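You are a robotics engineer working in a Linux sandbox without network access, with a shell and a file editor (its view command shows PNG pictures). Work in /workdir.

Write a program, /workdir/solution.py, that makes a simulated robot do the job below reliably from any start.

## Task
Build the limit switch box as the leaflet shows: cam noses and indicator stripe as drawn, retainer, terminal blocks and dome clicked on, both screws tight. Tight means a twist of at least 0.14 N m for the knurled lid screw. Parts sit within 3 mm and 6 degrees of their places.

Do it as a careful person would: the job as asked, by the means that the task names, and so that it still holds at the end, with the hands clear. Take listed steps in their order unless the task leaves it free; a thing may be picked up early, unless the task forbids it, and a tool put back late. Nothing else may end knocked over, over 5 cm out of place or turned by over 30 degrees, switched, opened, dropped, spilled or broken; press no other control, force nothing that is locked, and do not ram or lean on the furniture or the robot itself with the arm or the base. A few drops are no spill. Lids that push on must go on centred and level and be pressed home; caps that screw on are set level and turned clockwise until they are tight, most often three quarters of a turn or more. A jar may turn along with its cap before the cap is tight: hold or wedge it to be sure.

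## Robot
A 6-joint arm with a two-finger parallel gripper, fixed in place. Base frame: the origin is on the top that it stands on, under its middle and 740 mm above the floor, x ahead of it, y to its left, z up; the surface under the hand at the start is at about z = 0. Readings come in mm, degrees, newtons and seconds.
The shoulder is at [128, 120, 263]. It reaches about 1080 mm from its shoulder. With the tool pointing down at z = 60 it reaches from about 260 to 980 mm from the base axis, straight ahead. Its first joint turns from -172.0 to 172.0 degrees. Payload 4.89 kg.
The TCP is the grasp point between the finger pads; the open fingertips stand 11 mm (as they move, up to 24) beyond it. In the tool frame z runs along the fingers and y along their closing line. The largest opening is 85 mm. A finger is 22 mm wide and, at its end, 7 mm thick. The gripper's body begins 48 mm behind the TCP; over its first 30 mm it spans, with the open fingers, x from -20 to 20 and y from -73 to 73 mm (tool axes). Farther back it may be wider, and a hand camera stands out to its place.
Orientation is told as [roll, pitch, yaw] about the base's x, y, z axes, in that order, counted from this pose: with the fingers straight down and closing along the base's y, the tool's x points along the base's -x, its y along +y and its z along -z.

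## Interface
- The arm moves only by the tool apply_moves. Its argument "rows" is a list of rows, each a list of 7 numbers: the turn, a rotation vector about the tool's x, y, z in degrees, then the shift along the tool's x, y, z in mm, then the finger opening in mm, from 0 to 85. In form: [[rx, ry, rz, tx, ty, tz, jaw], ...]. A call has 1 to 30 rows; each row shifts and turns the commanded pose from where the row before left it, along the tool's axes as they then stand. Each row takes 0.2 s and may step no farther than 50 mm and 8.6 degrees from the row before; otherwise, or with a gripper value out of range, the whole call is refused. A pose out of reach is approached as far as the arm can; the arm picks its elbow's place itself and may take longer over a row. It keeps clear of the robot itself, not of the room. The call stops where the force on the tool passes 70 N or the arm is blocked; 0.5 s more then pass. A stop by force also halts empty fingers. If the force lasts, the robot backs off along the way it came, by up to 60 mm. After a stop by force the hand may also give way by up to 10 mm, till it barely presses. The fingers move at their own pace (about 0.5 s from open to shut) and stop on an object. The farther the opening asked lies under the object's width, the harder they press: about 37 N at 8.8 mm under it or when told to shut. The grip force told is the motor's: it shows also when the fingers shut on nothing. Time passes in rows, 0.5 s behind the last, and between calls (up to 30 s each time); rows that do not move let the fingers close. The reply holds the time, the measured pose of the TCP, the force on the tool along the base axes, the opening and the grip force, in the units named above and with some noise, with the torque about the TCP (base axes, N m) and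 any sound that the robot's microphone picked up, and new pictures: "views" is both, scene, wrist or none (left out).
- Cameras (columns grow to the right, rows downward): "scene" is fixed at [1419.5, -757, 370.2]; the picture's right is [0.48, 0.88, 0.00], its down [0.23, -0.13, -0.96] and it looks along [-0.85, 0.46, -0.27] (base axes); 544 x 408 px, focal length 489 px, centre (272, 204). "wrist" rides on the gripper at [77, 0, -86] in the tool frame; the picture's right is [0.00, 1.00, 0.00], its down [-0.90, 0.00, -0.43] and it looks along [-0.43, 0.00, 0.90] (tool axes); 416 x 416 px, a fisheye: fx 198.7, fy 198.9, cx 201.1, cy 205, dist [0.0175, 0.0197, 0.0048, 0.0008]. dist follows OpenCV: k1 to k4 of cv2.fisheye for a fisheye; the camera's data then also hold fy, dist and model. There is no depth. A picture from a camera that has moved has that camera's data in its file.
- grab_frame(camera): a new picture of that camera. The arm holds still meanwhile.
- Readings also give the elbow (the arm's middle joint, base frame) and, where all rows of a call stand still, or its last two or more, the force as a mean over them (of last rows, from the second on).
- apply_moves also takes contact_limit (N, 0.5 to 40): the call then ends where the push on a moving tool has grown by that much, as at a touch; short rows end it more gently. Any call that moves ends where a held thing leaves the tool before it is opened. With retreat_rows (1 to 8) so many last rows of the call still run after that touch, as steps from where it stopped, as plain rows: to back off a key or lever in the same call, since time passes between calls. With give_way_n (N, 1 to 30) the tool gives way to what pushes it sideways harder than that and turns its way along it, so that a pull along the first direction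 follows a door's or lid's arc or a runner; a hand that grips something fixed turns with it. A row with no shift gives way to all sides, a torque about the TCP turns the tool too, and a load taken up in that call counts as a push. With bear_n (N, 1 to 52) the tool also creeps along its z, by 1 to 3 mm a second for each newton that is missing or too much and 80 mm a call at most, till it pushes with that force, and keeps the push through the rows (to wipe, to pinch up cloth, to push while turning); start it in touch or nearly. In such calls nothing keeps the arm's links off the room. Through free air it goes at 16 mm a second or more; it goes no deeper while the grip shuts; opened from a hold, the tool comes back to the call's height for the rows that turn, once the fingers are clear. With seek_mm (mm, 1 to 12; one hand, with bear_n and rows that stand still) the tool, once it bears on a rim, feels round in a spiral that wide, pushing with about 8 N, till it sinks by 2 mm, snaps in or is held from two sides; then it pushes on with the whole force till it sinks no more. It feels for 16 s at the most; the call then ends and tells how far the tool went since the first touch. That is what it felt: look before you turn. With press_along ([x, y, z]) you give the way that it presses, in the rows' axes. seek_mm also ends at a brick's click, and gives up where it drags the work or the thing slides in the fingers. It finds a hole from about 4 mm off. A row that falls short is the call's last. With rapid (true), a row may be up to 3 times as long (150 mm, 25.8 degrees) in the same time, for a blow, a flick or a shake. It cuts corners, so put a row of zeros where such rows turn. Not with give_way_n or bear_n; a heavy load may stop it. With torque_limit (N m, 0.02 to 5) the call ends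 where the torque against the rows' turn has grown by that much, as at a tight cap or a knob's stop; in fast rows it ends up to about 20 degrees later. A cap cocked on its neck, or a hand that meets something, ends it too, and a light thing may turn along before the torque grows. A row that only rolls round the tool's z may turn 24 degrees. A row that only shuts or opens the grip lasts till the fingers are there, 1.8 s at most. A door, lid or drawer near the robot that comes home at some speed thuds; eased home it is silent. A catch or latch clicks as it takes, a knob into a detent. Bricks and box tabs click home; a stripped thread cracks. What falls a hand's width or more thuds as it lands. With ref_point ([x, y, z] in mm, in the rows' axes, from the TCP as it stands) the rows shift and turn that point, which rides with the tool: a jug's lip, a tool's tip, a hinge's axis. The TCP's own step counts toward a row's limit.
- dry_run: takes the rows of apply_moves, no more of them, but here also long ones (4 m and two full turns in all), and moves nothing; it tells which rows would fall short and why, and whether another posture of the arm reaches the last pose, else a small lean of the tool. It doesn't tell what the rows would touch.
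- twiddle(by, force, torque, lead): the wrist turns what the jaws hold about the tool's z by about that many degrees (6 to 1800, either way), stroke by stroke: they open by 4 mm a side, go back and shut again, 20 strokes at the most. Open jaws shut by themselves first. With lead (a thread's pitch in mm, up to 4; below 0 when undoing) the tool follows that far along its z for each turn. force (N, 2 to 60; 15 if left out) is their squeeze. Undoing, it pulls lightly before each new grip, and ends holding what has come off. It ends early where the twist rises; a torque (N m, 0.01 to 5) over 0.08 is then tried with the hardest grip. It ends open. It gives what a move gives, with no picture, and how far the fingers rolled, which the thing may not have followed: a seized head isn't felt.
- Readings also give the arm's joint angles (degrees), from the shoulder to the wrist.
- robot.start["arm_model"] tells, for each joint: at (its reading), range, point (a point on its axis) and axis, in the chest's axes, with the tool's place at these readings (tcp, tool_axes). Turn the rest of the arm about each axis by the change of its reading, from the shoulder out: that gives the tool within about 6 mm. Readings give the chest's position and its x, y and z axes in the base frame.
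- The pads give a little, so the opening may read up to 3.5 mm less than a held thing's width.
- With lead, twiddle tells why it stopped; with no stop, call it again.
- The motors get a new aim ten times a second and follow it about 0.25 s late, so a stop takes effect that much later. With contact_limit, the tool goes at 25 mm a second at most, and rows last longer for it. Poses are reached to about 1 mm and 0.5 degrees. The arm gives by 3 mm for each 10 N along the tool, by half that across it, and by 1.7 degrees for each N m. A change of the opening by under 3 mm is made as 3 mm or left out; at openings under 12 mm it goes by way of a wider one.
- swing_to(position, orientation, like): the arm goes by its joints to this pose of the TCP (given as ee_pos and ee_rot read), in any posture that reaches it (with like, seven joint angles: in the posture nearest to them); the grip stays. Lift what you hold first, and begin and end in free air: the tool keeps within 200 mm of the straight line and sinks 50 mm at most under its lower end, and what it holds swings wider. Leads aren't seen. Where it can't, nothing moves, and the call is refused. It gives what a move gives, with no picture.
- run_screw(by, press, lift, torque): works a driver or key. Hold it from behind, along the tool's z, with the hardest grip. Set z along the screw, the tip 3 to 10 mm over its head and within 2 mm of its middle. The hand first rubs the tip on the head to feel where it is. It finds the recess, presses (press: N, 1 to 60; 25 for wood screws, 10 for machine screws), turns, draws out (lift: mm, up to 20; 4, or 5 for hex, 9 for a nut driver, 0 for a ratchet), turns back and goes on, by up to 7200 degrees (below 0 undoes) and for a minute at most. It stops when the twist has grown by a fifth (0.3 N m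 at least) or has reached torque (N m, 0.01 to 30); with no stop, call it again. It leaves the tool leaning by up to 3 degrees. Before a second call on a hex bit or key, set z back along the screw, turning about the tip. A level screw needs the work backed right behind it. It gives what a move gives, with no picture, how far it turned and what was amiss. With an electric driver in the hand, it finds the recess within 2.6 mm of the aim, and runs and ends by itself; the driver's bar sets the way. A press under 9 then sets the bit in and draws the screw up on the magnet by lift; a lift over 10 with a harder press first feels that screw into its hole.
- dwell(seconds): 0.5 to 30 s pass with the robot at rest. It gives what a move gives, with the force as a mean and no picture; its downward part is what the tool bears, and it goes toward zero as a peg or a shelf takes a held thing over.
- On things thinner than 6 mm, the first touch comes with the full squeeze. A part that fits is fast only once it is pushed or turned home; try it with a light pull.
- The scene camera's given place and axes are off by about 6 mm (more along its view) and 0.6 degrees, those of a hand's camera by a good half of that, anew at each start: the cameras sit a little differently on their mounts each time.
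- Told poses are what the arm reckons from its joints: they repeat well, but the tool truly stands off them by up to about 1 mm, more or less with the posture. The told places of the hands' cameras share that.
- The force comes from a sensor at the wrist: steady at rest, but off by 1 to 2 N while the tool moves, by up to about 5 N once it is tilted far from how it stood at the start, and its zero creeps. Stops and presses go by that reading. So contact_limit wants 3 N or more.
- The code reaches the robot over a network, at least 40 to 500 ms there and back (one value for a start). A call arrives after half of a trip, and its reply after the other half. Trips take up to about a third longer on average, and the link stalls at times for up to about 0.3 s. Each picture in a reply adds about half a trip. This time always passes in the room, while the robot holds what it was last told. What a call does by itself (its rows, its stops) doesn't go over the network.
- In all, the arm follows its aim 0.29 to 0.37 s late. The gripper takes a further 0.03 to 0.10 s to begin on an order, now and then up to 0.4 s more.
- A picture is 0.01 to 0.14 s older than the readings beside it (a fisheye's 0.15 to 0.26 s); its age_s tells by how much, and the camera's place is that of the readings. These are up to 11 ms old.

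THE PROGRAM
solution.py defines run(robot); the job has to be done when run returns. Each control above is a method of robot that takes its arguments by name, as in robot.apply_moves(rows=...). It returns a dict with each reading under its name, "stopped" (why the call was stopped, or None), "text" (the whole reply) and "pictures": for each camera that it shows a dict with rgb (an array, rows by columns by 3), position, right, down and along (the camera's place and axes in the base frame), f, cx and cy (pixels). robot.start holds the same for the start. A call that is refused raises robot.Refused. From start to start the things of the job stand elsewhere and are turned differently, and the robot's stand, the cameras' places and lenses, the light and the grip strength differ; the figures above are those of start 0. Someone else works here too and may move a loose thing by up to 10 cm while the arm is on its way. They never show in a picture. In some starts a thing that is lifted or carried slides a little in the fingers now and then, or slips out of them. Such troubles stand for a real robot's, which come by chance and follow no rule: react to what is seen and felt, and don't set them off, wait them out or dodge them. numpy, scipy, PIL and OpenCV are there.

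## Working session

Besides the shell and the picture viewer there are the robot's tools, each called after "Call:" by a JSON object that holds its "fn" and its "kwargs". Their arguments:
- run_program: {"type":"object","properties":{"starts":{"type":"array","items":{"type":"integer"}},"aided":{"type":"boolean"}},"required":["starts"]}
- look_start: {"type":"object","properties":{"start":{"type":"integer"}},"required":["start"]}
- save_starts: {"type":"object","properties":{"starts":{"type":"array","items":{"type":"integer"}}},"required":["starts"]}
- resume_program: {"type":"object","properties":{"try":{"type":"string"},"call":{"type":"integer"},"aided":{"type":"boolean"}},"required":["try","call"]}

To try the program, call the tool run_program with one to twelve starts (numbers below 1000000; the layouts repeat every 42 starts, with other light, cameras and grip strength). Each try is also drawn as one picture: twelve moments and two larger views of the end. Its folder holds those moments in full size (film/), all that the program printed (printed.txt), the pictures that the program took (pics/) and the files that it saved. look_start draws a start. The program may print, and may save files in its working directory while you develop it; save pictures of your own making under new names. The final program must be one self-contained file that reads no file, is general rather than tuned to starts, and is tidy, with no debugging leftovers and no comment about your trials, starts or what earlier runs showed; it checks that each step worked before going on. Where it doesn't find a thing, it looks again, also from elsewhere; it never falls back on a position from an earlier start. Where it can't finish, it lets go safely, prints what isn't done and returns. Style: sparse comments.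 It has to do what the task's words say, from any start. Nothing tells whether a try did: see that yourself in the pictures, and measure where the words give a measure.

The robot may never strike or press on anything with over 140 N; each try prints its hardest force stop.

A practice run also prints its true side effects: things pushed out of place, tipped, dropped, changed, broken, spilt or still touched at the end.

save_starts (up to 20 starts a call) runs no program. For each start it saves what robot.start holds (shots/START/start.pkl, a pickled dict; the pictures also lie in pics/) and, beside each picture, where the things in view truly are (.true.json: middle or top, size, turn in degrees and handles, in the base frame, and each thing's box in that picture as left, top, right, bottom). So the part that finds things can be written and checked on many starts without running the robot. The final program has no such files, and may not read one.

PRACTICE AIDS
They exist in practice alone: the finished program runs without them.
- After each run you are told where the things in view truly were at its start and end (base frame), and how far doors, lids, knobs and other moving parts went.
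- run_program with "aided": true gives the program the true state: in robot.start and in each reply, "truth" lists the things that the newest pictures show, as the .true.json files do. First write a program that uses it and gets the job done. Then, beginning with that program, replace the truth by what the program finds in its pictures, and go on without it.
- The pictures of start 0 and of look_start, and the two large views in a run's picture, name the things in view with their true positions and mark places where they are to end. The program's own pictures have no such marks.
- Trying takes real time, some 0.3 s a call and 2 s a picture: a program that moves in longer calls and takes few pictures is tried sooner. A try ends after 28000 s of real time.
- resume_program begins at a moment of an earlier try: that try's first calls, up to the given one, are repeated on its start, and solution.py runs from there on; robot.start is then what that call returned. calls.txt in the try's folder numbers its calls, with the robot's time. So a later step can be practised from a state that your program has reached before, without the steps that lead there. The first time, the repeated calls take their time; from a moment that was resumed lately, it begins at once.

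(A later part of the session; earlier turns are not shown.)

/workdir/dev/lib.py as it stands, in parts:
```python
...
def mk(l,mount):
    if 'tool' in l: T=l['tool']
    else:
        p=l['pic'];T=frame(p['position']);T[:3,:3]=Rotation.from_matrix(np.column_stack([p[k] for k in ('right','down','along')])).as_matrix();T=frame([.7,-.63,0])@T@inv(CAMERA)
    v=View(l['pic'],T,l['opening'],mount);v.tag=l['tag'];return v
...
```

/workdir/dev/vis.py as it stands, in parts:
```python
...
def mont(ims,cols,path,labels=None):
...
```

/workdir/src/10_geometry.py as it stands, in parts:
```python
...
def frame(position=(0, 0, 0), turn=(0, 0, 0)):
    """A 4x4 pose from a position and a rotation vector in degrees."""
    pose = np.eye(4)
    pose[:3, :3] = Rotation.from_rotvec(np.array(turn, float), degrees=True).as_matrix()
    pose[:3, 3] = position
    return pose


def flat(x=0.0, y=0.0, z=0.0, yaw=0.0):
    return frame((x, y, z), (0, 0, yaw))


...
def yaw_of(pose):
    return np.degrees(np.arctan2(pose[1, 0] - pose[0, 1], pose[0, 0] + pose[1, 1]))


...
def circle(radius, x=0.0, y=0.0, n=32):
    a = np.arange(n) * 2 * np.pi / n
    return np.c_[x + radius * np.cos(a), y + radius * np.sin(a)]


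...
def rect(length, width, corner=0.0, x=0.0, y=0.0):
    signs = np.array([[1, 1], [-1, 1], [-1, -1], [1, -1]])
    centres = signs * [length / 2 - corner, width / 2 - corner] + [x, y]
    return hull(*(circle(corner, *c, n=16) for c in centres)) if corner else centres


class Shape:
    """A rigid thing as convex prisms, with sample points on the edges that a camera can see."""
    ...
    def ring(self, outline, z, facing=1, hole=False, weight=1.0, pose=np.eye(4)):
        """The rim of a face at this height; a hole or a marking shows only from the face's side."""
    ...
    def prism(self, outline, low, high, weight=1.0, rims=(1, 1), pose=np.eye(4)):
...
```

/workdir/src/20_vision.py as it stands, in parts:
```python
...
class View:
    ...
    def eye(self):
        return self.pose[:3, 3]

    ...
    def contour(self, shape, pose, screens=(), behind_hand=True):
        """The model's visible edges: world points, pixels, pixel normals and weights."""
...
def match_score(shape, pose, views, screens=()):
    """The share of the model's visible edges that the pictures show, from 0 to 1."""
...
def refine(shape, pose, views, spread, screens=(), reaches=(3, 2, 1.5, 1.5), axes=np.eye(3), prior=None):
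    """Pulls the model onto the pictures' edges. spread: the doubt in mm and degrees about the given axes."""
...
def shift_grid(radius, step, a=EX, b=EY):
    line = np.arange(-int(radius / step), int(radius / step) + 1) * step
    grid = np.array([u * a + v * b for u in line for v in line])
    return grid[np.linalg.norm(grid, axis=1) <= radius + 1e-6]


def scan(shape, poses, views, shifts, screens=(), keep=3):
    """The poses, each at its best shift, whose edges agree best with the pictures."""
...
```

View /workdir/runs/010_start14/film.png

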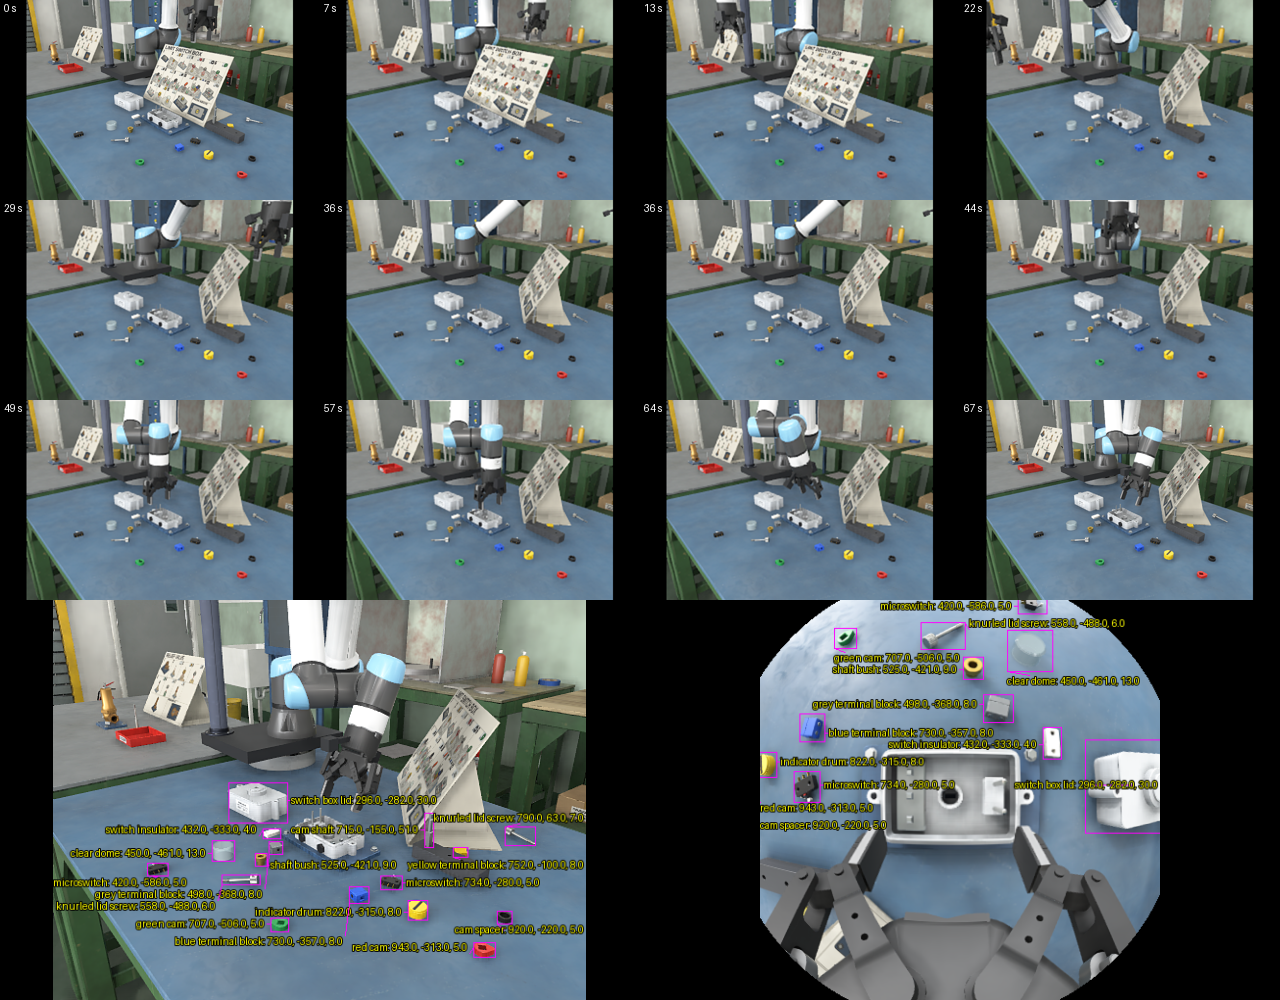

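```bash
cd /workdir; cat runs/010_start14/printed.txt; ls runs/010_start14/film; head -24 runs/010_start14/calls.txt | tr '\n' ';'; python3 -c "
import sys;sys.path.insert(0,'dev')
from lib import *
L=pickle.load(open('runs/010_start14/log.pkl','rb'))
mont([l['pic']['rgb'] for l in L[:12]],4,'v/a.jpg',[str(l['tool'][:3,3].round()) for l in L])
"
```

```text
             t=17.8 p=[32.8, -544.8, 316.3] r=[-0.3, 0.3, -92.9] F=[-0.2, 0.0, 0.2] T=[-0.01, -0.04, -0.01] o=85.1 g=0.1 the upper arm leant on something, up to 141 N | hardest press of base, trunk or arm so far: 40 N | stops so far: 1 | stopped in row 4: the arm was blocked; the commanded pose is now the measured one
00_0s.png
01_7s.png
02_13s.png
03_22s.png
04_29s.png
05_36s.png
06_36s.png
07_44s.png
08_49s.png
09_57s.png
10_64s.png
11_67s.png
1 3.6 s apply_moves;2 3.8 s grab_frame;3 6.8 s apply_moves;4 7.0 s grab_frame;5 9.9 s apply_moves;6 10.1 s grab_frame;7 13.1 s apply_moves;8 13.3 s grab_frame;9 16.1 s apply_moves;10 16.3 s grab_frame;11 17.8 s apply_moves;12 18.0 s grab_frame;13 22.0 s apply_moves;14 22.2 s grab_frame;15 25.4 s apply_moves;16 25.6 s grab_frame;17 28.8 s apply_moves;18 29.0 s grab_frame;19 32.2 s apply_moves;20 32.4 s grab_frame;21 35.5 s apply_moves;22 37.2 s apply_moves;23 37.4 s grab_frame;24 44.0 s apply_moves;
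```

View /workdir/v/a.jpg

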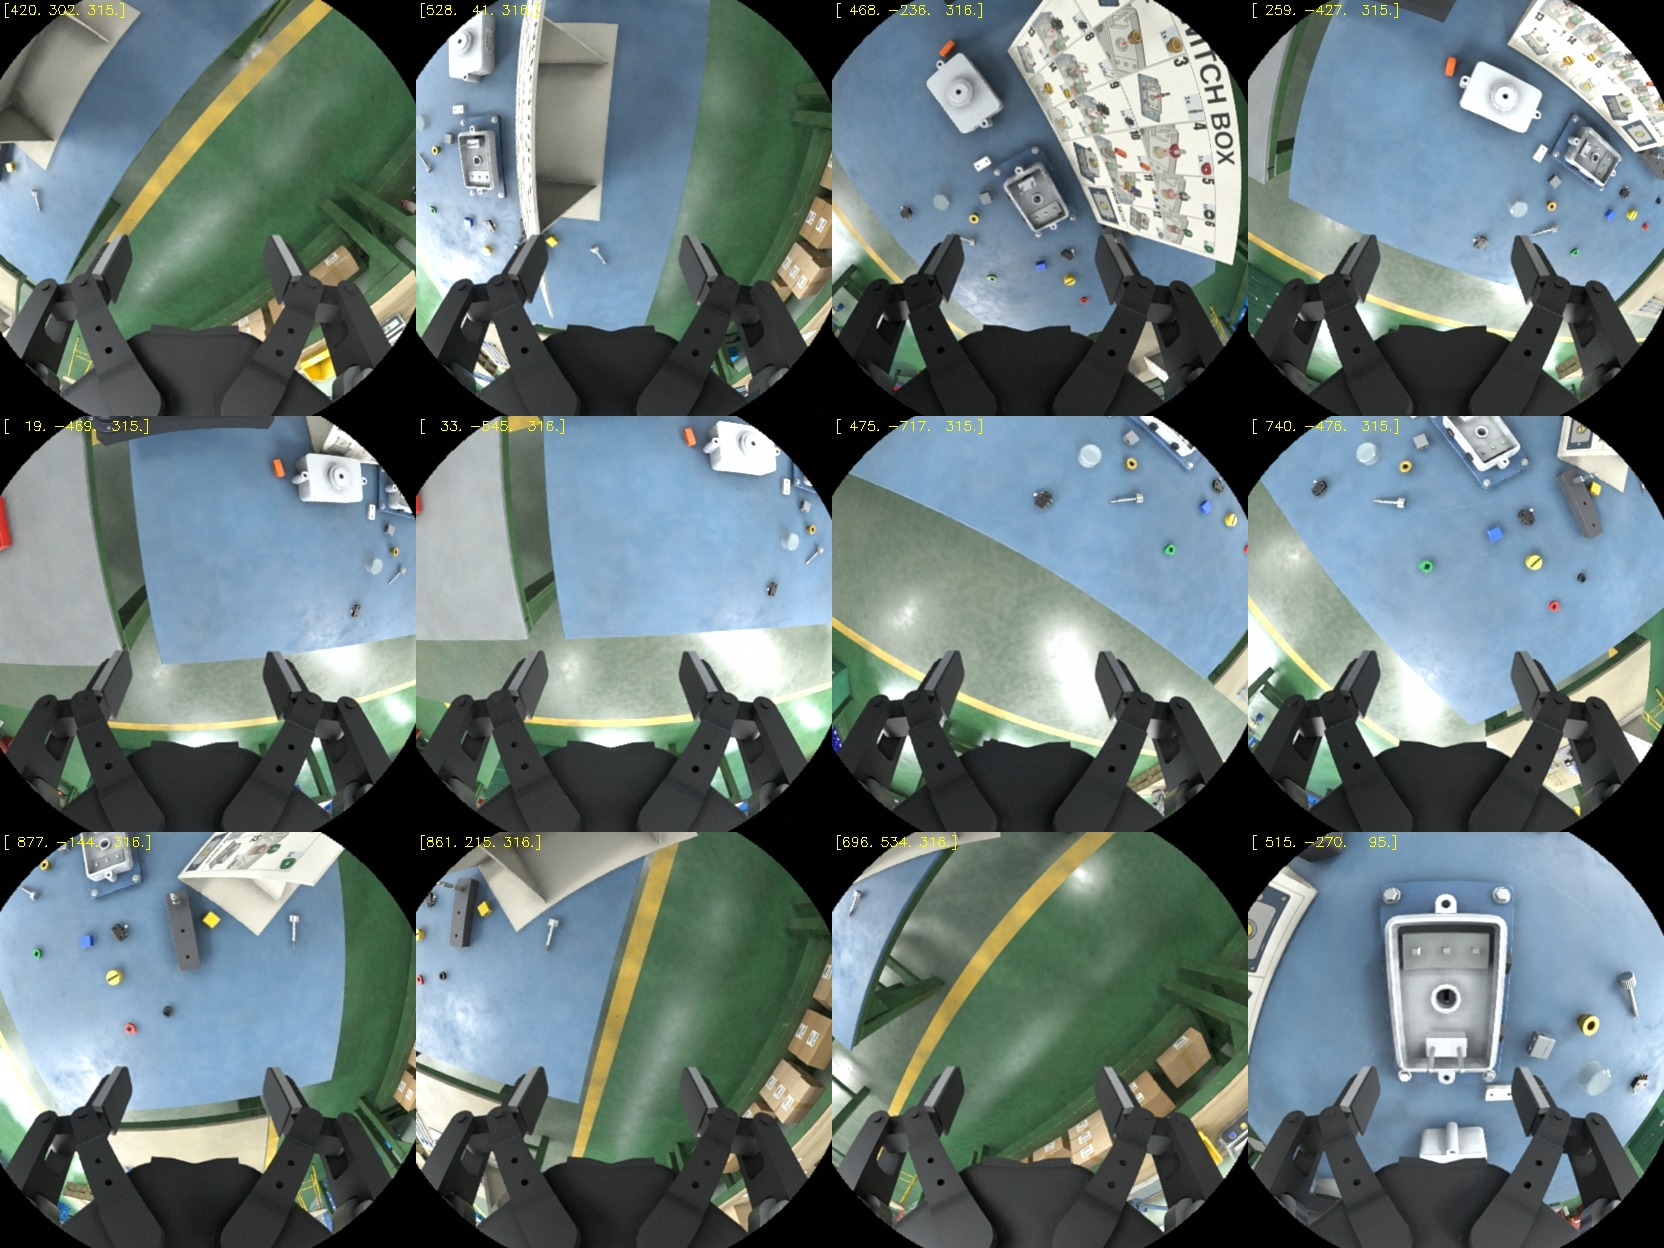

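```bash
cd /workdir; cat >> src/12_parts.py <<'E'


def retainer_shape():
    shape = Shape(1.0).prism(rect(14, 33.9, 1.5), 0, 11)
    return shape.ring(circle(2.2, 0, 11), 0, -1, hole=True).ring(circle(2.2, 0, -11), 0, -1, hole=True)
E
cat > dev/leaf.py <<'E'
import sys;sys.path.insert(0,'dev')
from lib import *
def leaf(W=420,L=305,t=5,lean=30,z0=2,fw=380,f0=0,f1=190,ft=3):
    return Shape(8).prism(rect(W,L,y=L/2),-t,0,pose=frame((0,0,z0),(90-lean,0,0))).prism(rect(fw,f1-f0,y=(f0+f1)/2),0,ft)
def over(v,S,P,n=620):
    im=cv2.resize(v.rgb.astype(np.uint8),(n,n),interpolation=cv2.INTER_CUBIC);_,px,_,_=v.contour(S,P)
    for p in (px+.5)*n/416-.5: cv2.circle(im,(int(p[0]*8),int(p[1]*8)),8,(255,0,255),-1,cv2.LINE_AA,3)
    return im
if __name__=='__main__':
    L=pickle.load(open('runs/010_start14/log.pkl','rb'));V=[mk(l,np.eye(4)) for l in L[:4]]
    S=leaf()
    st=scan(S,[flat(480,-160)],V,shift_grid(100,4),keep=1);P=refine(S,st[0],V,np.array([10,10,.1,0,0,2]),reaches=(5,4,3,2));print(P[:3,3],yaw_of(P),match_score(S,P,V))
    ims=[over(v,S,P) for v in V]
    L=pickle.load(open('runs/010_start16/log.pkl','rb'));V=[mk(l,np.eye(4)) for l in L[:11]]
    st=scan(S,[flat(500,-500,0,-90)],V,shift_grid(150,4),keep=1);P=refine(S,st[0],V,np.array([10,10,.1,0,0,2]),reaches=(5,4,3,2));print(P[:3,3],yaw_of(P),match_score(S,P,V))
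    ims+=[over(V[i],S,P) for i in (2,7)]
    mont(ims,3,'v/a.jpg')
E
python3 dev/leaf.py
```

```text
[ 470.43 -176.31    0.05] -1.2277781148221074 0.5393701695125716
[ 520.85 -450.24    0.01] -91.44846056523656 0.2130522318520111
```

View /workdir/v/a.jpg

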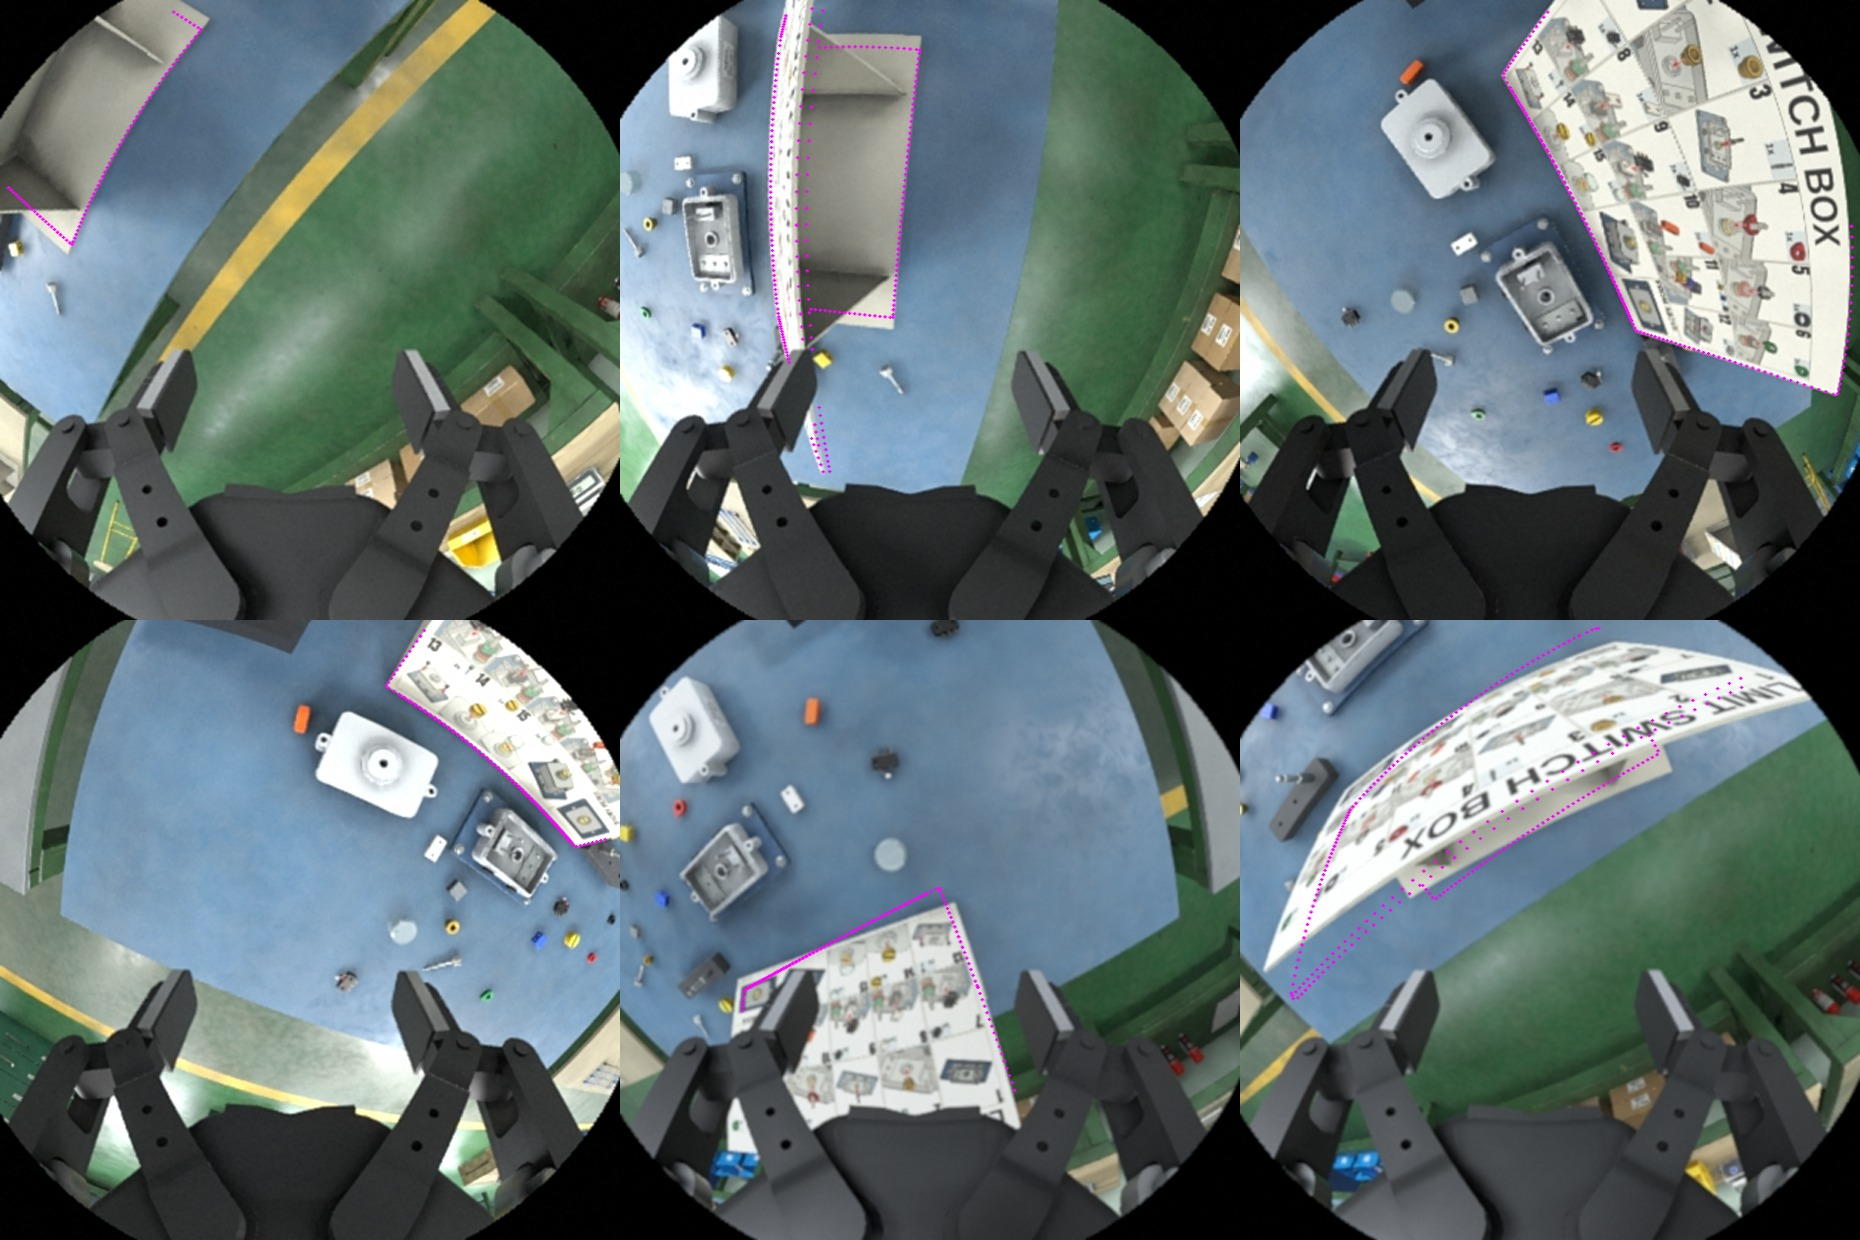

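```bash
cd /workdir; python3 -c "
import sys;sys.path.insert(0,'dev')
from lib import *
ims=[];lab=[]
for s in list(range(45))+[84,85]:
    d=pickle.load(open(f'shots/{s}/start.pkl','rb'));im=d['pictures']['wrist']['rgb'].astype(float)
    l=np.log(im+8);t=l[...,2]-l[...,0];m=(t>.2)&(l[...,2]-l[...,1]>.03)&(im[...,2]>60)
    T=np.median(im[m],0);h=np.median(im[350:400,170:240].reshape(-1,3),0)
    print(s,T,np.log((T[1:]+8)/(T[0]+8)),round(m.mean(),2),h,end=' |\n' if s%2 else ' | ')
    if s<42: ims.append(cv2.resize(im.astype(np.uint8),(270,270),interpolation=cv2.INTER_AREA));lab.append(s)
mont(ims,7,'v/a.jpg',lab)
"
```

```text
0 [103. 133. 166.] [0.24 0.45] 0.34 [24. 27. 29.] | 1 [102. 120. 134.] [0.15 0.26] 0.13 [33. 31. 28.] |
2 [128. 148. 164.] [0.14 0.23] 0.09 [37. 36. 33.] | 3 [112. 135. 158.] [0.18 0.32] 0.46 [29. 29. 30.] |
4 [ 95. 112. 129.] [0.15 0.29] 0.28 [23. 22. 22.] | 5 [100. 124. 147.] [0.2  0.36] 0.43 [22. 22. 22.] |
6 [ 94. 116. 136.] [0.2  0.34] 0.3 [25. 26. 26.] | 7 [115. 153. 187.] [0.27 0.46] 0.19 [26. 29. 30.] |
8 [121. 152. 186.] [0.22 0.41] 0.4 [28. 30. 32.] | 9 [ 87. 106. 122.] [0.18 0.31] 0.23 [32. 31. 29.] |
10 [107. 128. 150.] [0.17 0.32] 0.4 [30. 30. 30.] | 11 [ 91. 112. 134.] [0.19 0.36] 0.19 [23. 24. 23.] |
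12 [ 73. 115. 162.] [0.42 0.74] 0.5 [16. 25. 33.] | 13 [102. 128. 152.] [0.21 0.37] 0.39 [56. 56. 57.] |
14 [122. 155. 182.] [0.23 0.38] 0.27 [33. 34. 33.] | 15 [107. 133. 159.] [0.2  0.37] 0.21 [28. 29. 29.] |
16 [100. 128. 153.] [0.23 0.4 ] 0.5 [84. 87. 91.] | 17 [ 90. 106. 119.] [0.15 0.26] 0.15 [26. 26. 24.] |
18 [123. 148. 165.] [0.17 0.28] 0.37 [25. 25. 25.] | 19 [ 82. 103. 124.] [0.21 0.38] 0.32 [20. 22. 22.] |
20 [116. 142. 168.] [0.19 0.35] 0.19 [33. 33. 32.] | 21 [141. 167. 190.] [0.16 0.28] 0.22 [54. 52. 48.] |
22 [104. 124. 142.] [0.16 0.29] 0.23 [37. 36. 34.] | 23 [142. 167. 185.] [0.15 0.25] 0.16 [41. 41. 38.] |
24 [ 97. 123. 153.] [0.22 0.43] 0.39 [61. 64. 68.] | 25 [ 99. 128. 164.] [0.24 0.47] 0.52 [62. 66. 74.] |
26 [123. 152. 185.] [0.2  0.39] 0.19 [30. 31. 32.] | 27 [ 99. 129. 161.] [0.25 0.46] 0.28 [24. 27. 28.] |
28 [114. 141. 163.] [0.2  0.34] 0.4 [29. 30. 28.] | 29 [131. 157. 176.] [0.17 0.28] 0.14 [32. 32. 30.] |
30 [ 93. 112. 133.] [0.17 0.33] 0.18 [28. 28. 26.] | 31 [117. 132. 152.] [0.11 0.25] 0.36 [26. 25. 25.] |
32 [ 86. 104. 133.] [0.18 0.41] 0.43 [21. 21. 24.] | 33 [ 90. 115. 146.] [0.23 0.45] 0.29 [21. 22. 25.] |
34 [129. 159. 178.] [0.2  0.31] 0.18 [34. 35. 32.] | 35 [ 88. 106. 128.] [0.17 0.35] 0.26 [19. 19. 20.] |
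36 [ 84. 108. 135.] [0.23 0.44] 0.33 [24. 24. 25.] | 37 [ 94. 111. 132.] [0.15 0.32] 0.25 [24. 23. 24.] |
38 [107. 132. 155.] [0.2  0.35] 0.42 [38. 39. 40.] | 39 [102. 126. 145.] [0.2  0.33] 0.44 [23. 23. 21.] |
40 [109. 136. 153.] [0.21 0.32] 0.14 [25. 26. 24.] | 41 [180. 226. 254.] [0.22 0.33] 0.43 [54. 56. 56.] |
42 [136. 172. 204.] [0.22 0.39] 0.44 [40. 41. 41.] | 43 [144. 163. 182.] [0.12 0.22] 0.1 [47. 44. 41.] |
44 [124. 152. 171.] [0.19 0.3 ] 0.13 [36. 36. 34.] | 84 [ 91. 105. 123.] [0.13 0.28] 0.23 [23. 21. 20.] | 85 [ 82. 110. 136.] [0.27 0.47] 0.22 [19. 22. 22.] |
```

View /workdir/v/a.jpg

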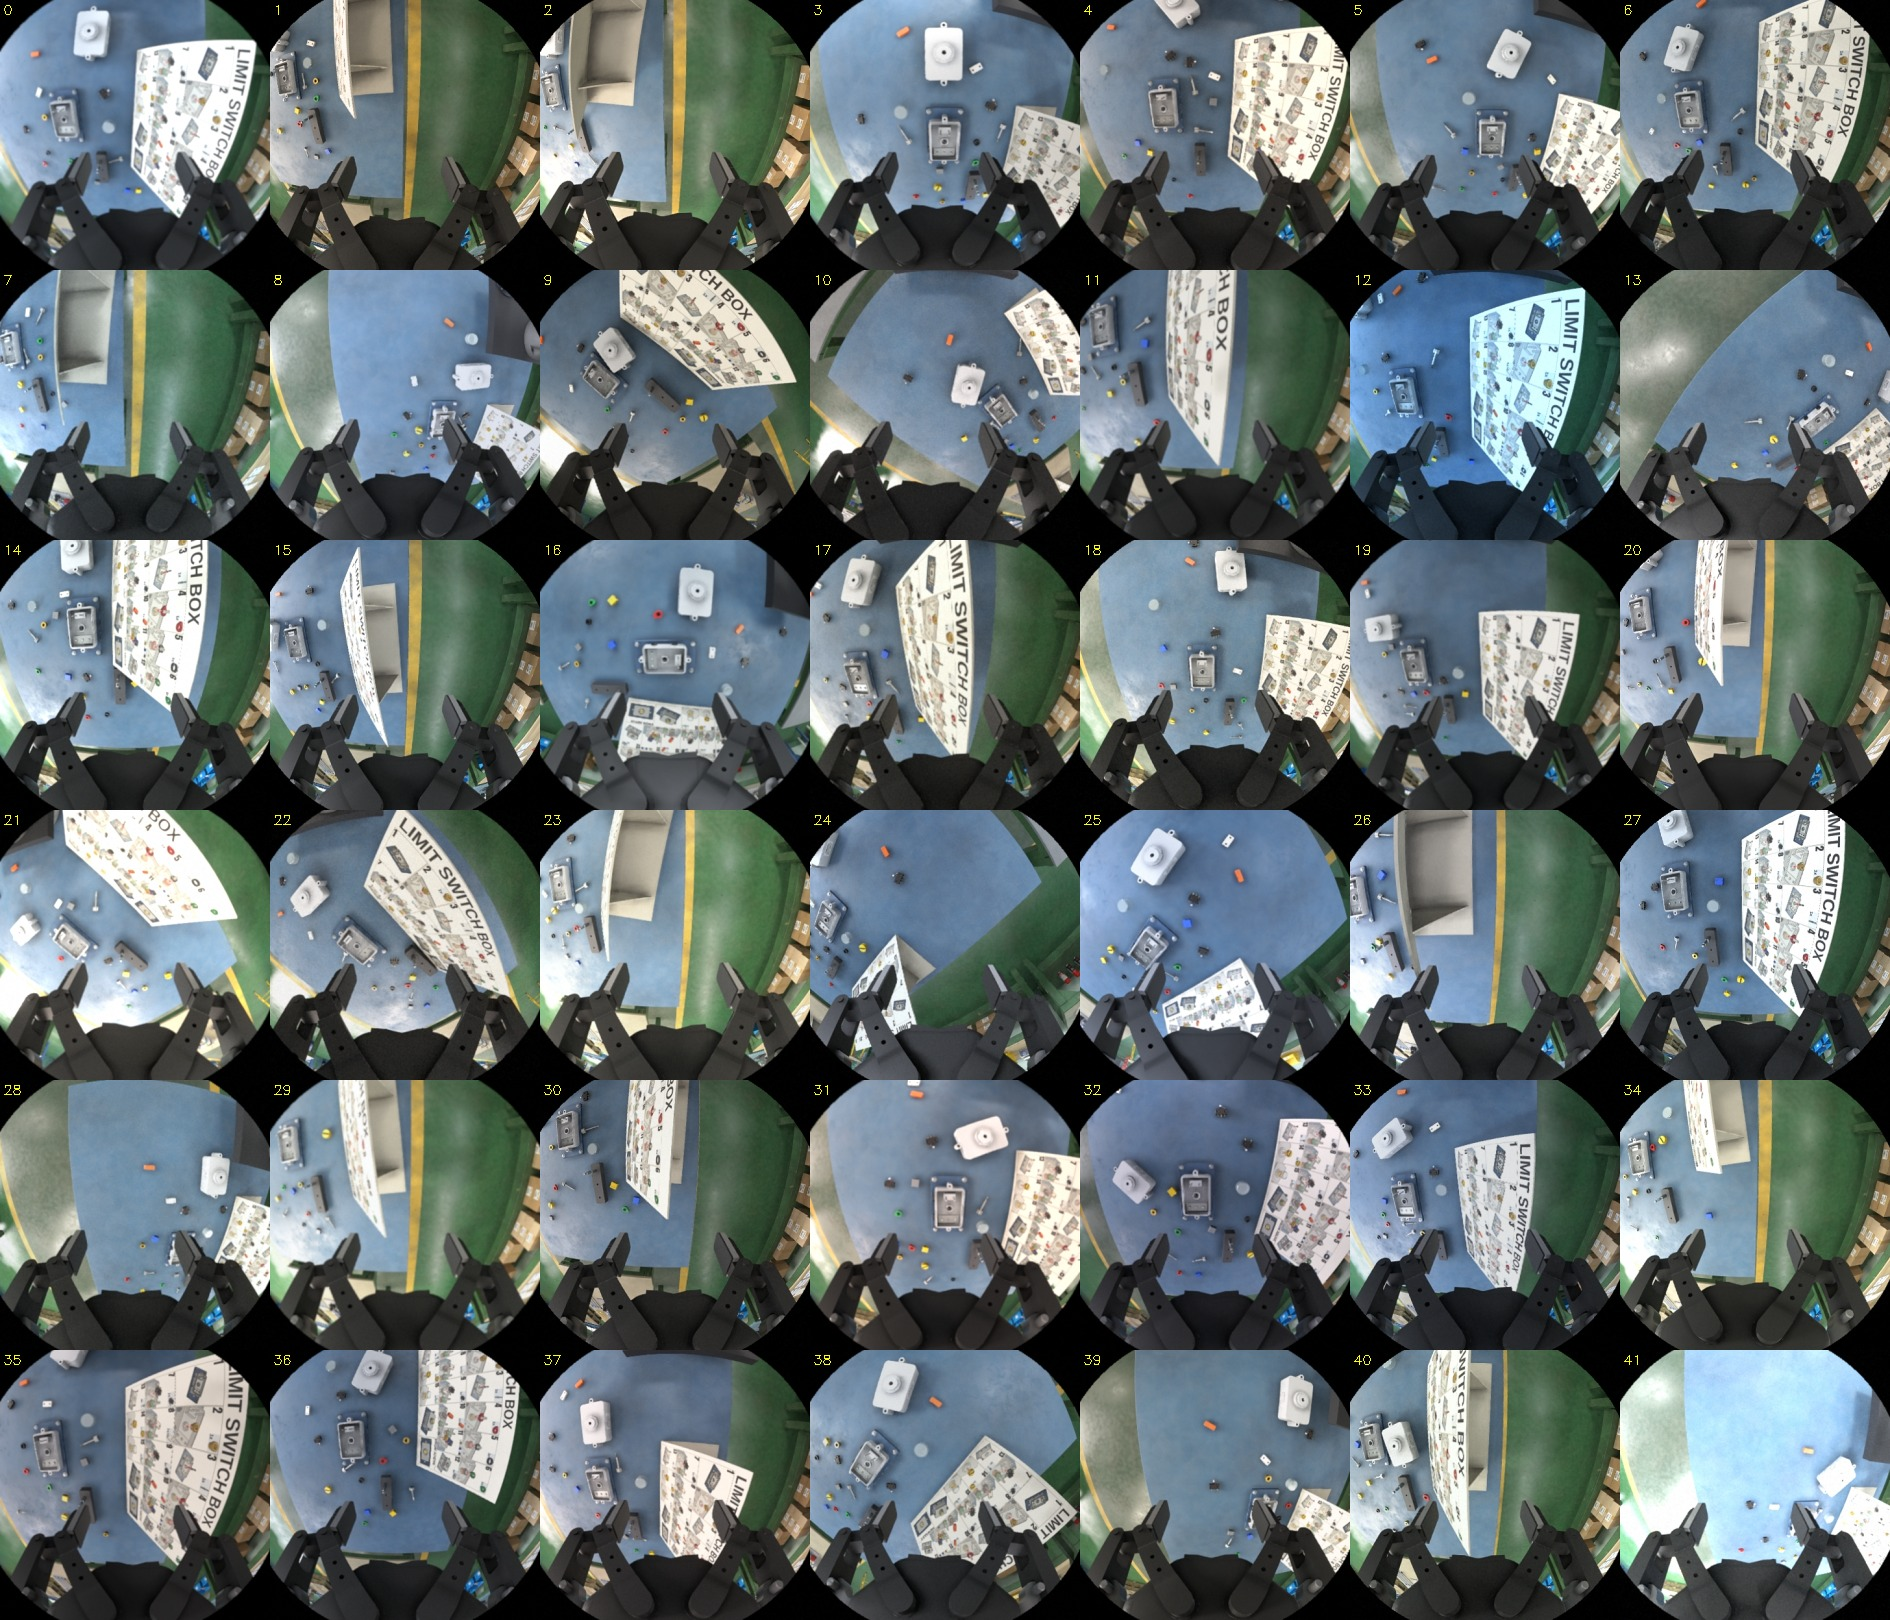

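```bash
cd /workdir; python3 -c "
import sys;sys.path.insert(0,'dev')
from lib import *
for s in (14,16):
  for e in pickle.load(open(f'runs/010_start{s}/log.pkl','rb')):
    im=e['pic']['rgb'].astype(float)
    l=np.log(im+14);t=l[...,2]-l[...,0];m=(t>.2)&(l[...,2]-l[...,1]>.03)&(im[...,2]>60)
    T=np.median(im[m],0);h=np.mean(im[350:400,170:240].reshape(-1,3),0)
    print(T,np.log((T[1:]+14)/(T[0]+14)),round(m.mean(),2),np.log((h[1:]+14)/(h[0]+14)),end=' | ')
  print()
"
```

```text
[100. 127. 151.] [0.21 0.37] 0.16 [0.03 0.03] | [111. 141. 165.] [0.22 0.36] 0.27 [0.04 0.05] | [100. 127. 152.] [0.21 0.38] 0.3 [0.03 0.03] | [122. 156. 184.] [0.22 0.38] 0.39 [0.04 0.04] | [125. 158. 186.] [0.21 0.36] 0.31 [0.05 0.05] | [139. 176. 208.] [0.22 0.37] 0.31 [0.04 0.05] | [131. 166. 197.] [0.22 0.38] 0.32 [0.05 0.07] | [135. 170. 201.] [0.21 0.37] 0.43 [0.04 0.05] | [133. 168. 198.] [0.21 0.37] 0.38 [0.05 0.05] | [130. 163. 192.] [0.21 0.36] 0.18 [0.03 0.02] | [158. 182. 204.] [0.13 0.24] 0.05 [0.02 0.03] | [118. 149. 176.] [0.21 0.36] 0.5 [0.03 0.05] | [113. 142. 166.] [0.21 0.35] 0.48 [0.03 0.03] | [107. 137. 161.] [0.22 0.37] 0.46 [0.06 0.1 ] | [122. 155. 182.] [0.22 0.37] 0.49 [0.03 0.04] | [111. 141. 167.] [0.22 0.37] 0.41 [0.05 0.08] | [115. 144. 169.] [0.2  0.35] 0.51 [0.02 0.04] | 
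[102. 133. 160.] [0.24 0.41] 0.17 [0.04 0.07] | [104. 135. 160.] [0.23 0.39] 0.31 [0.03 0.07] | [102. 130. 154.] [0.22 0.37] 0.43 [0.04 0.07] | [101. 129. 152.] [0.22 0.37] 0.45 [0.04 0.06] | [110. 143. 171.] [0.24 0.4 ] 0.36 [0.07 0.1 ] | [118. 153. 184.] [0.24 0.41] 0.42 [0.04 0.06] | [ 91. 118. 144.] [0.23 0.41] 0.39 [0.04 0.06] | [105. 137. 163.] [0.24 0.4 ] 0.21 [0.04 0.07] | [111. 142. 168.] [0.22 0.38] 0.16 [0.04 0.08] | [120. 155. 185.] [0.23 0.4 ] 0.1 [0.03 0.07] | [101. 133. 163.] [0.25 0.43] 0.03 [0.03 0.06] | [105. 134. 160.] [0.22 0.38] 0.53 [0.04 0.05] | [ 87. 111. 134.] [0.21 0.38] 0.45 [0.05 0.08] | [102. 129. 154.] [0.21 0.37] 0.5 [0.03 0.07] | [100. 127. 152.] [0.21 0.38] 0.46 [0.06 0.11] | [112. 141. 167.] [0.21 0.36] 0.44 [0.05 0.1 ] | [104. 132. 156.] [0.21 0.37] 0.53 [0.03 0.07] | 
```

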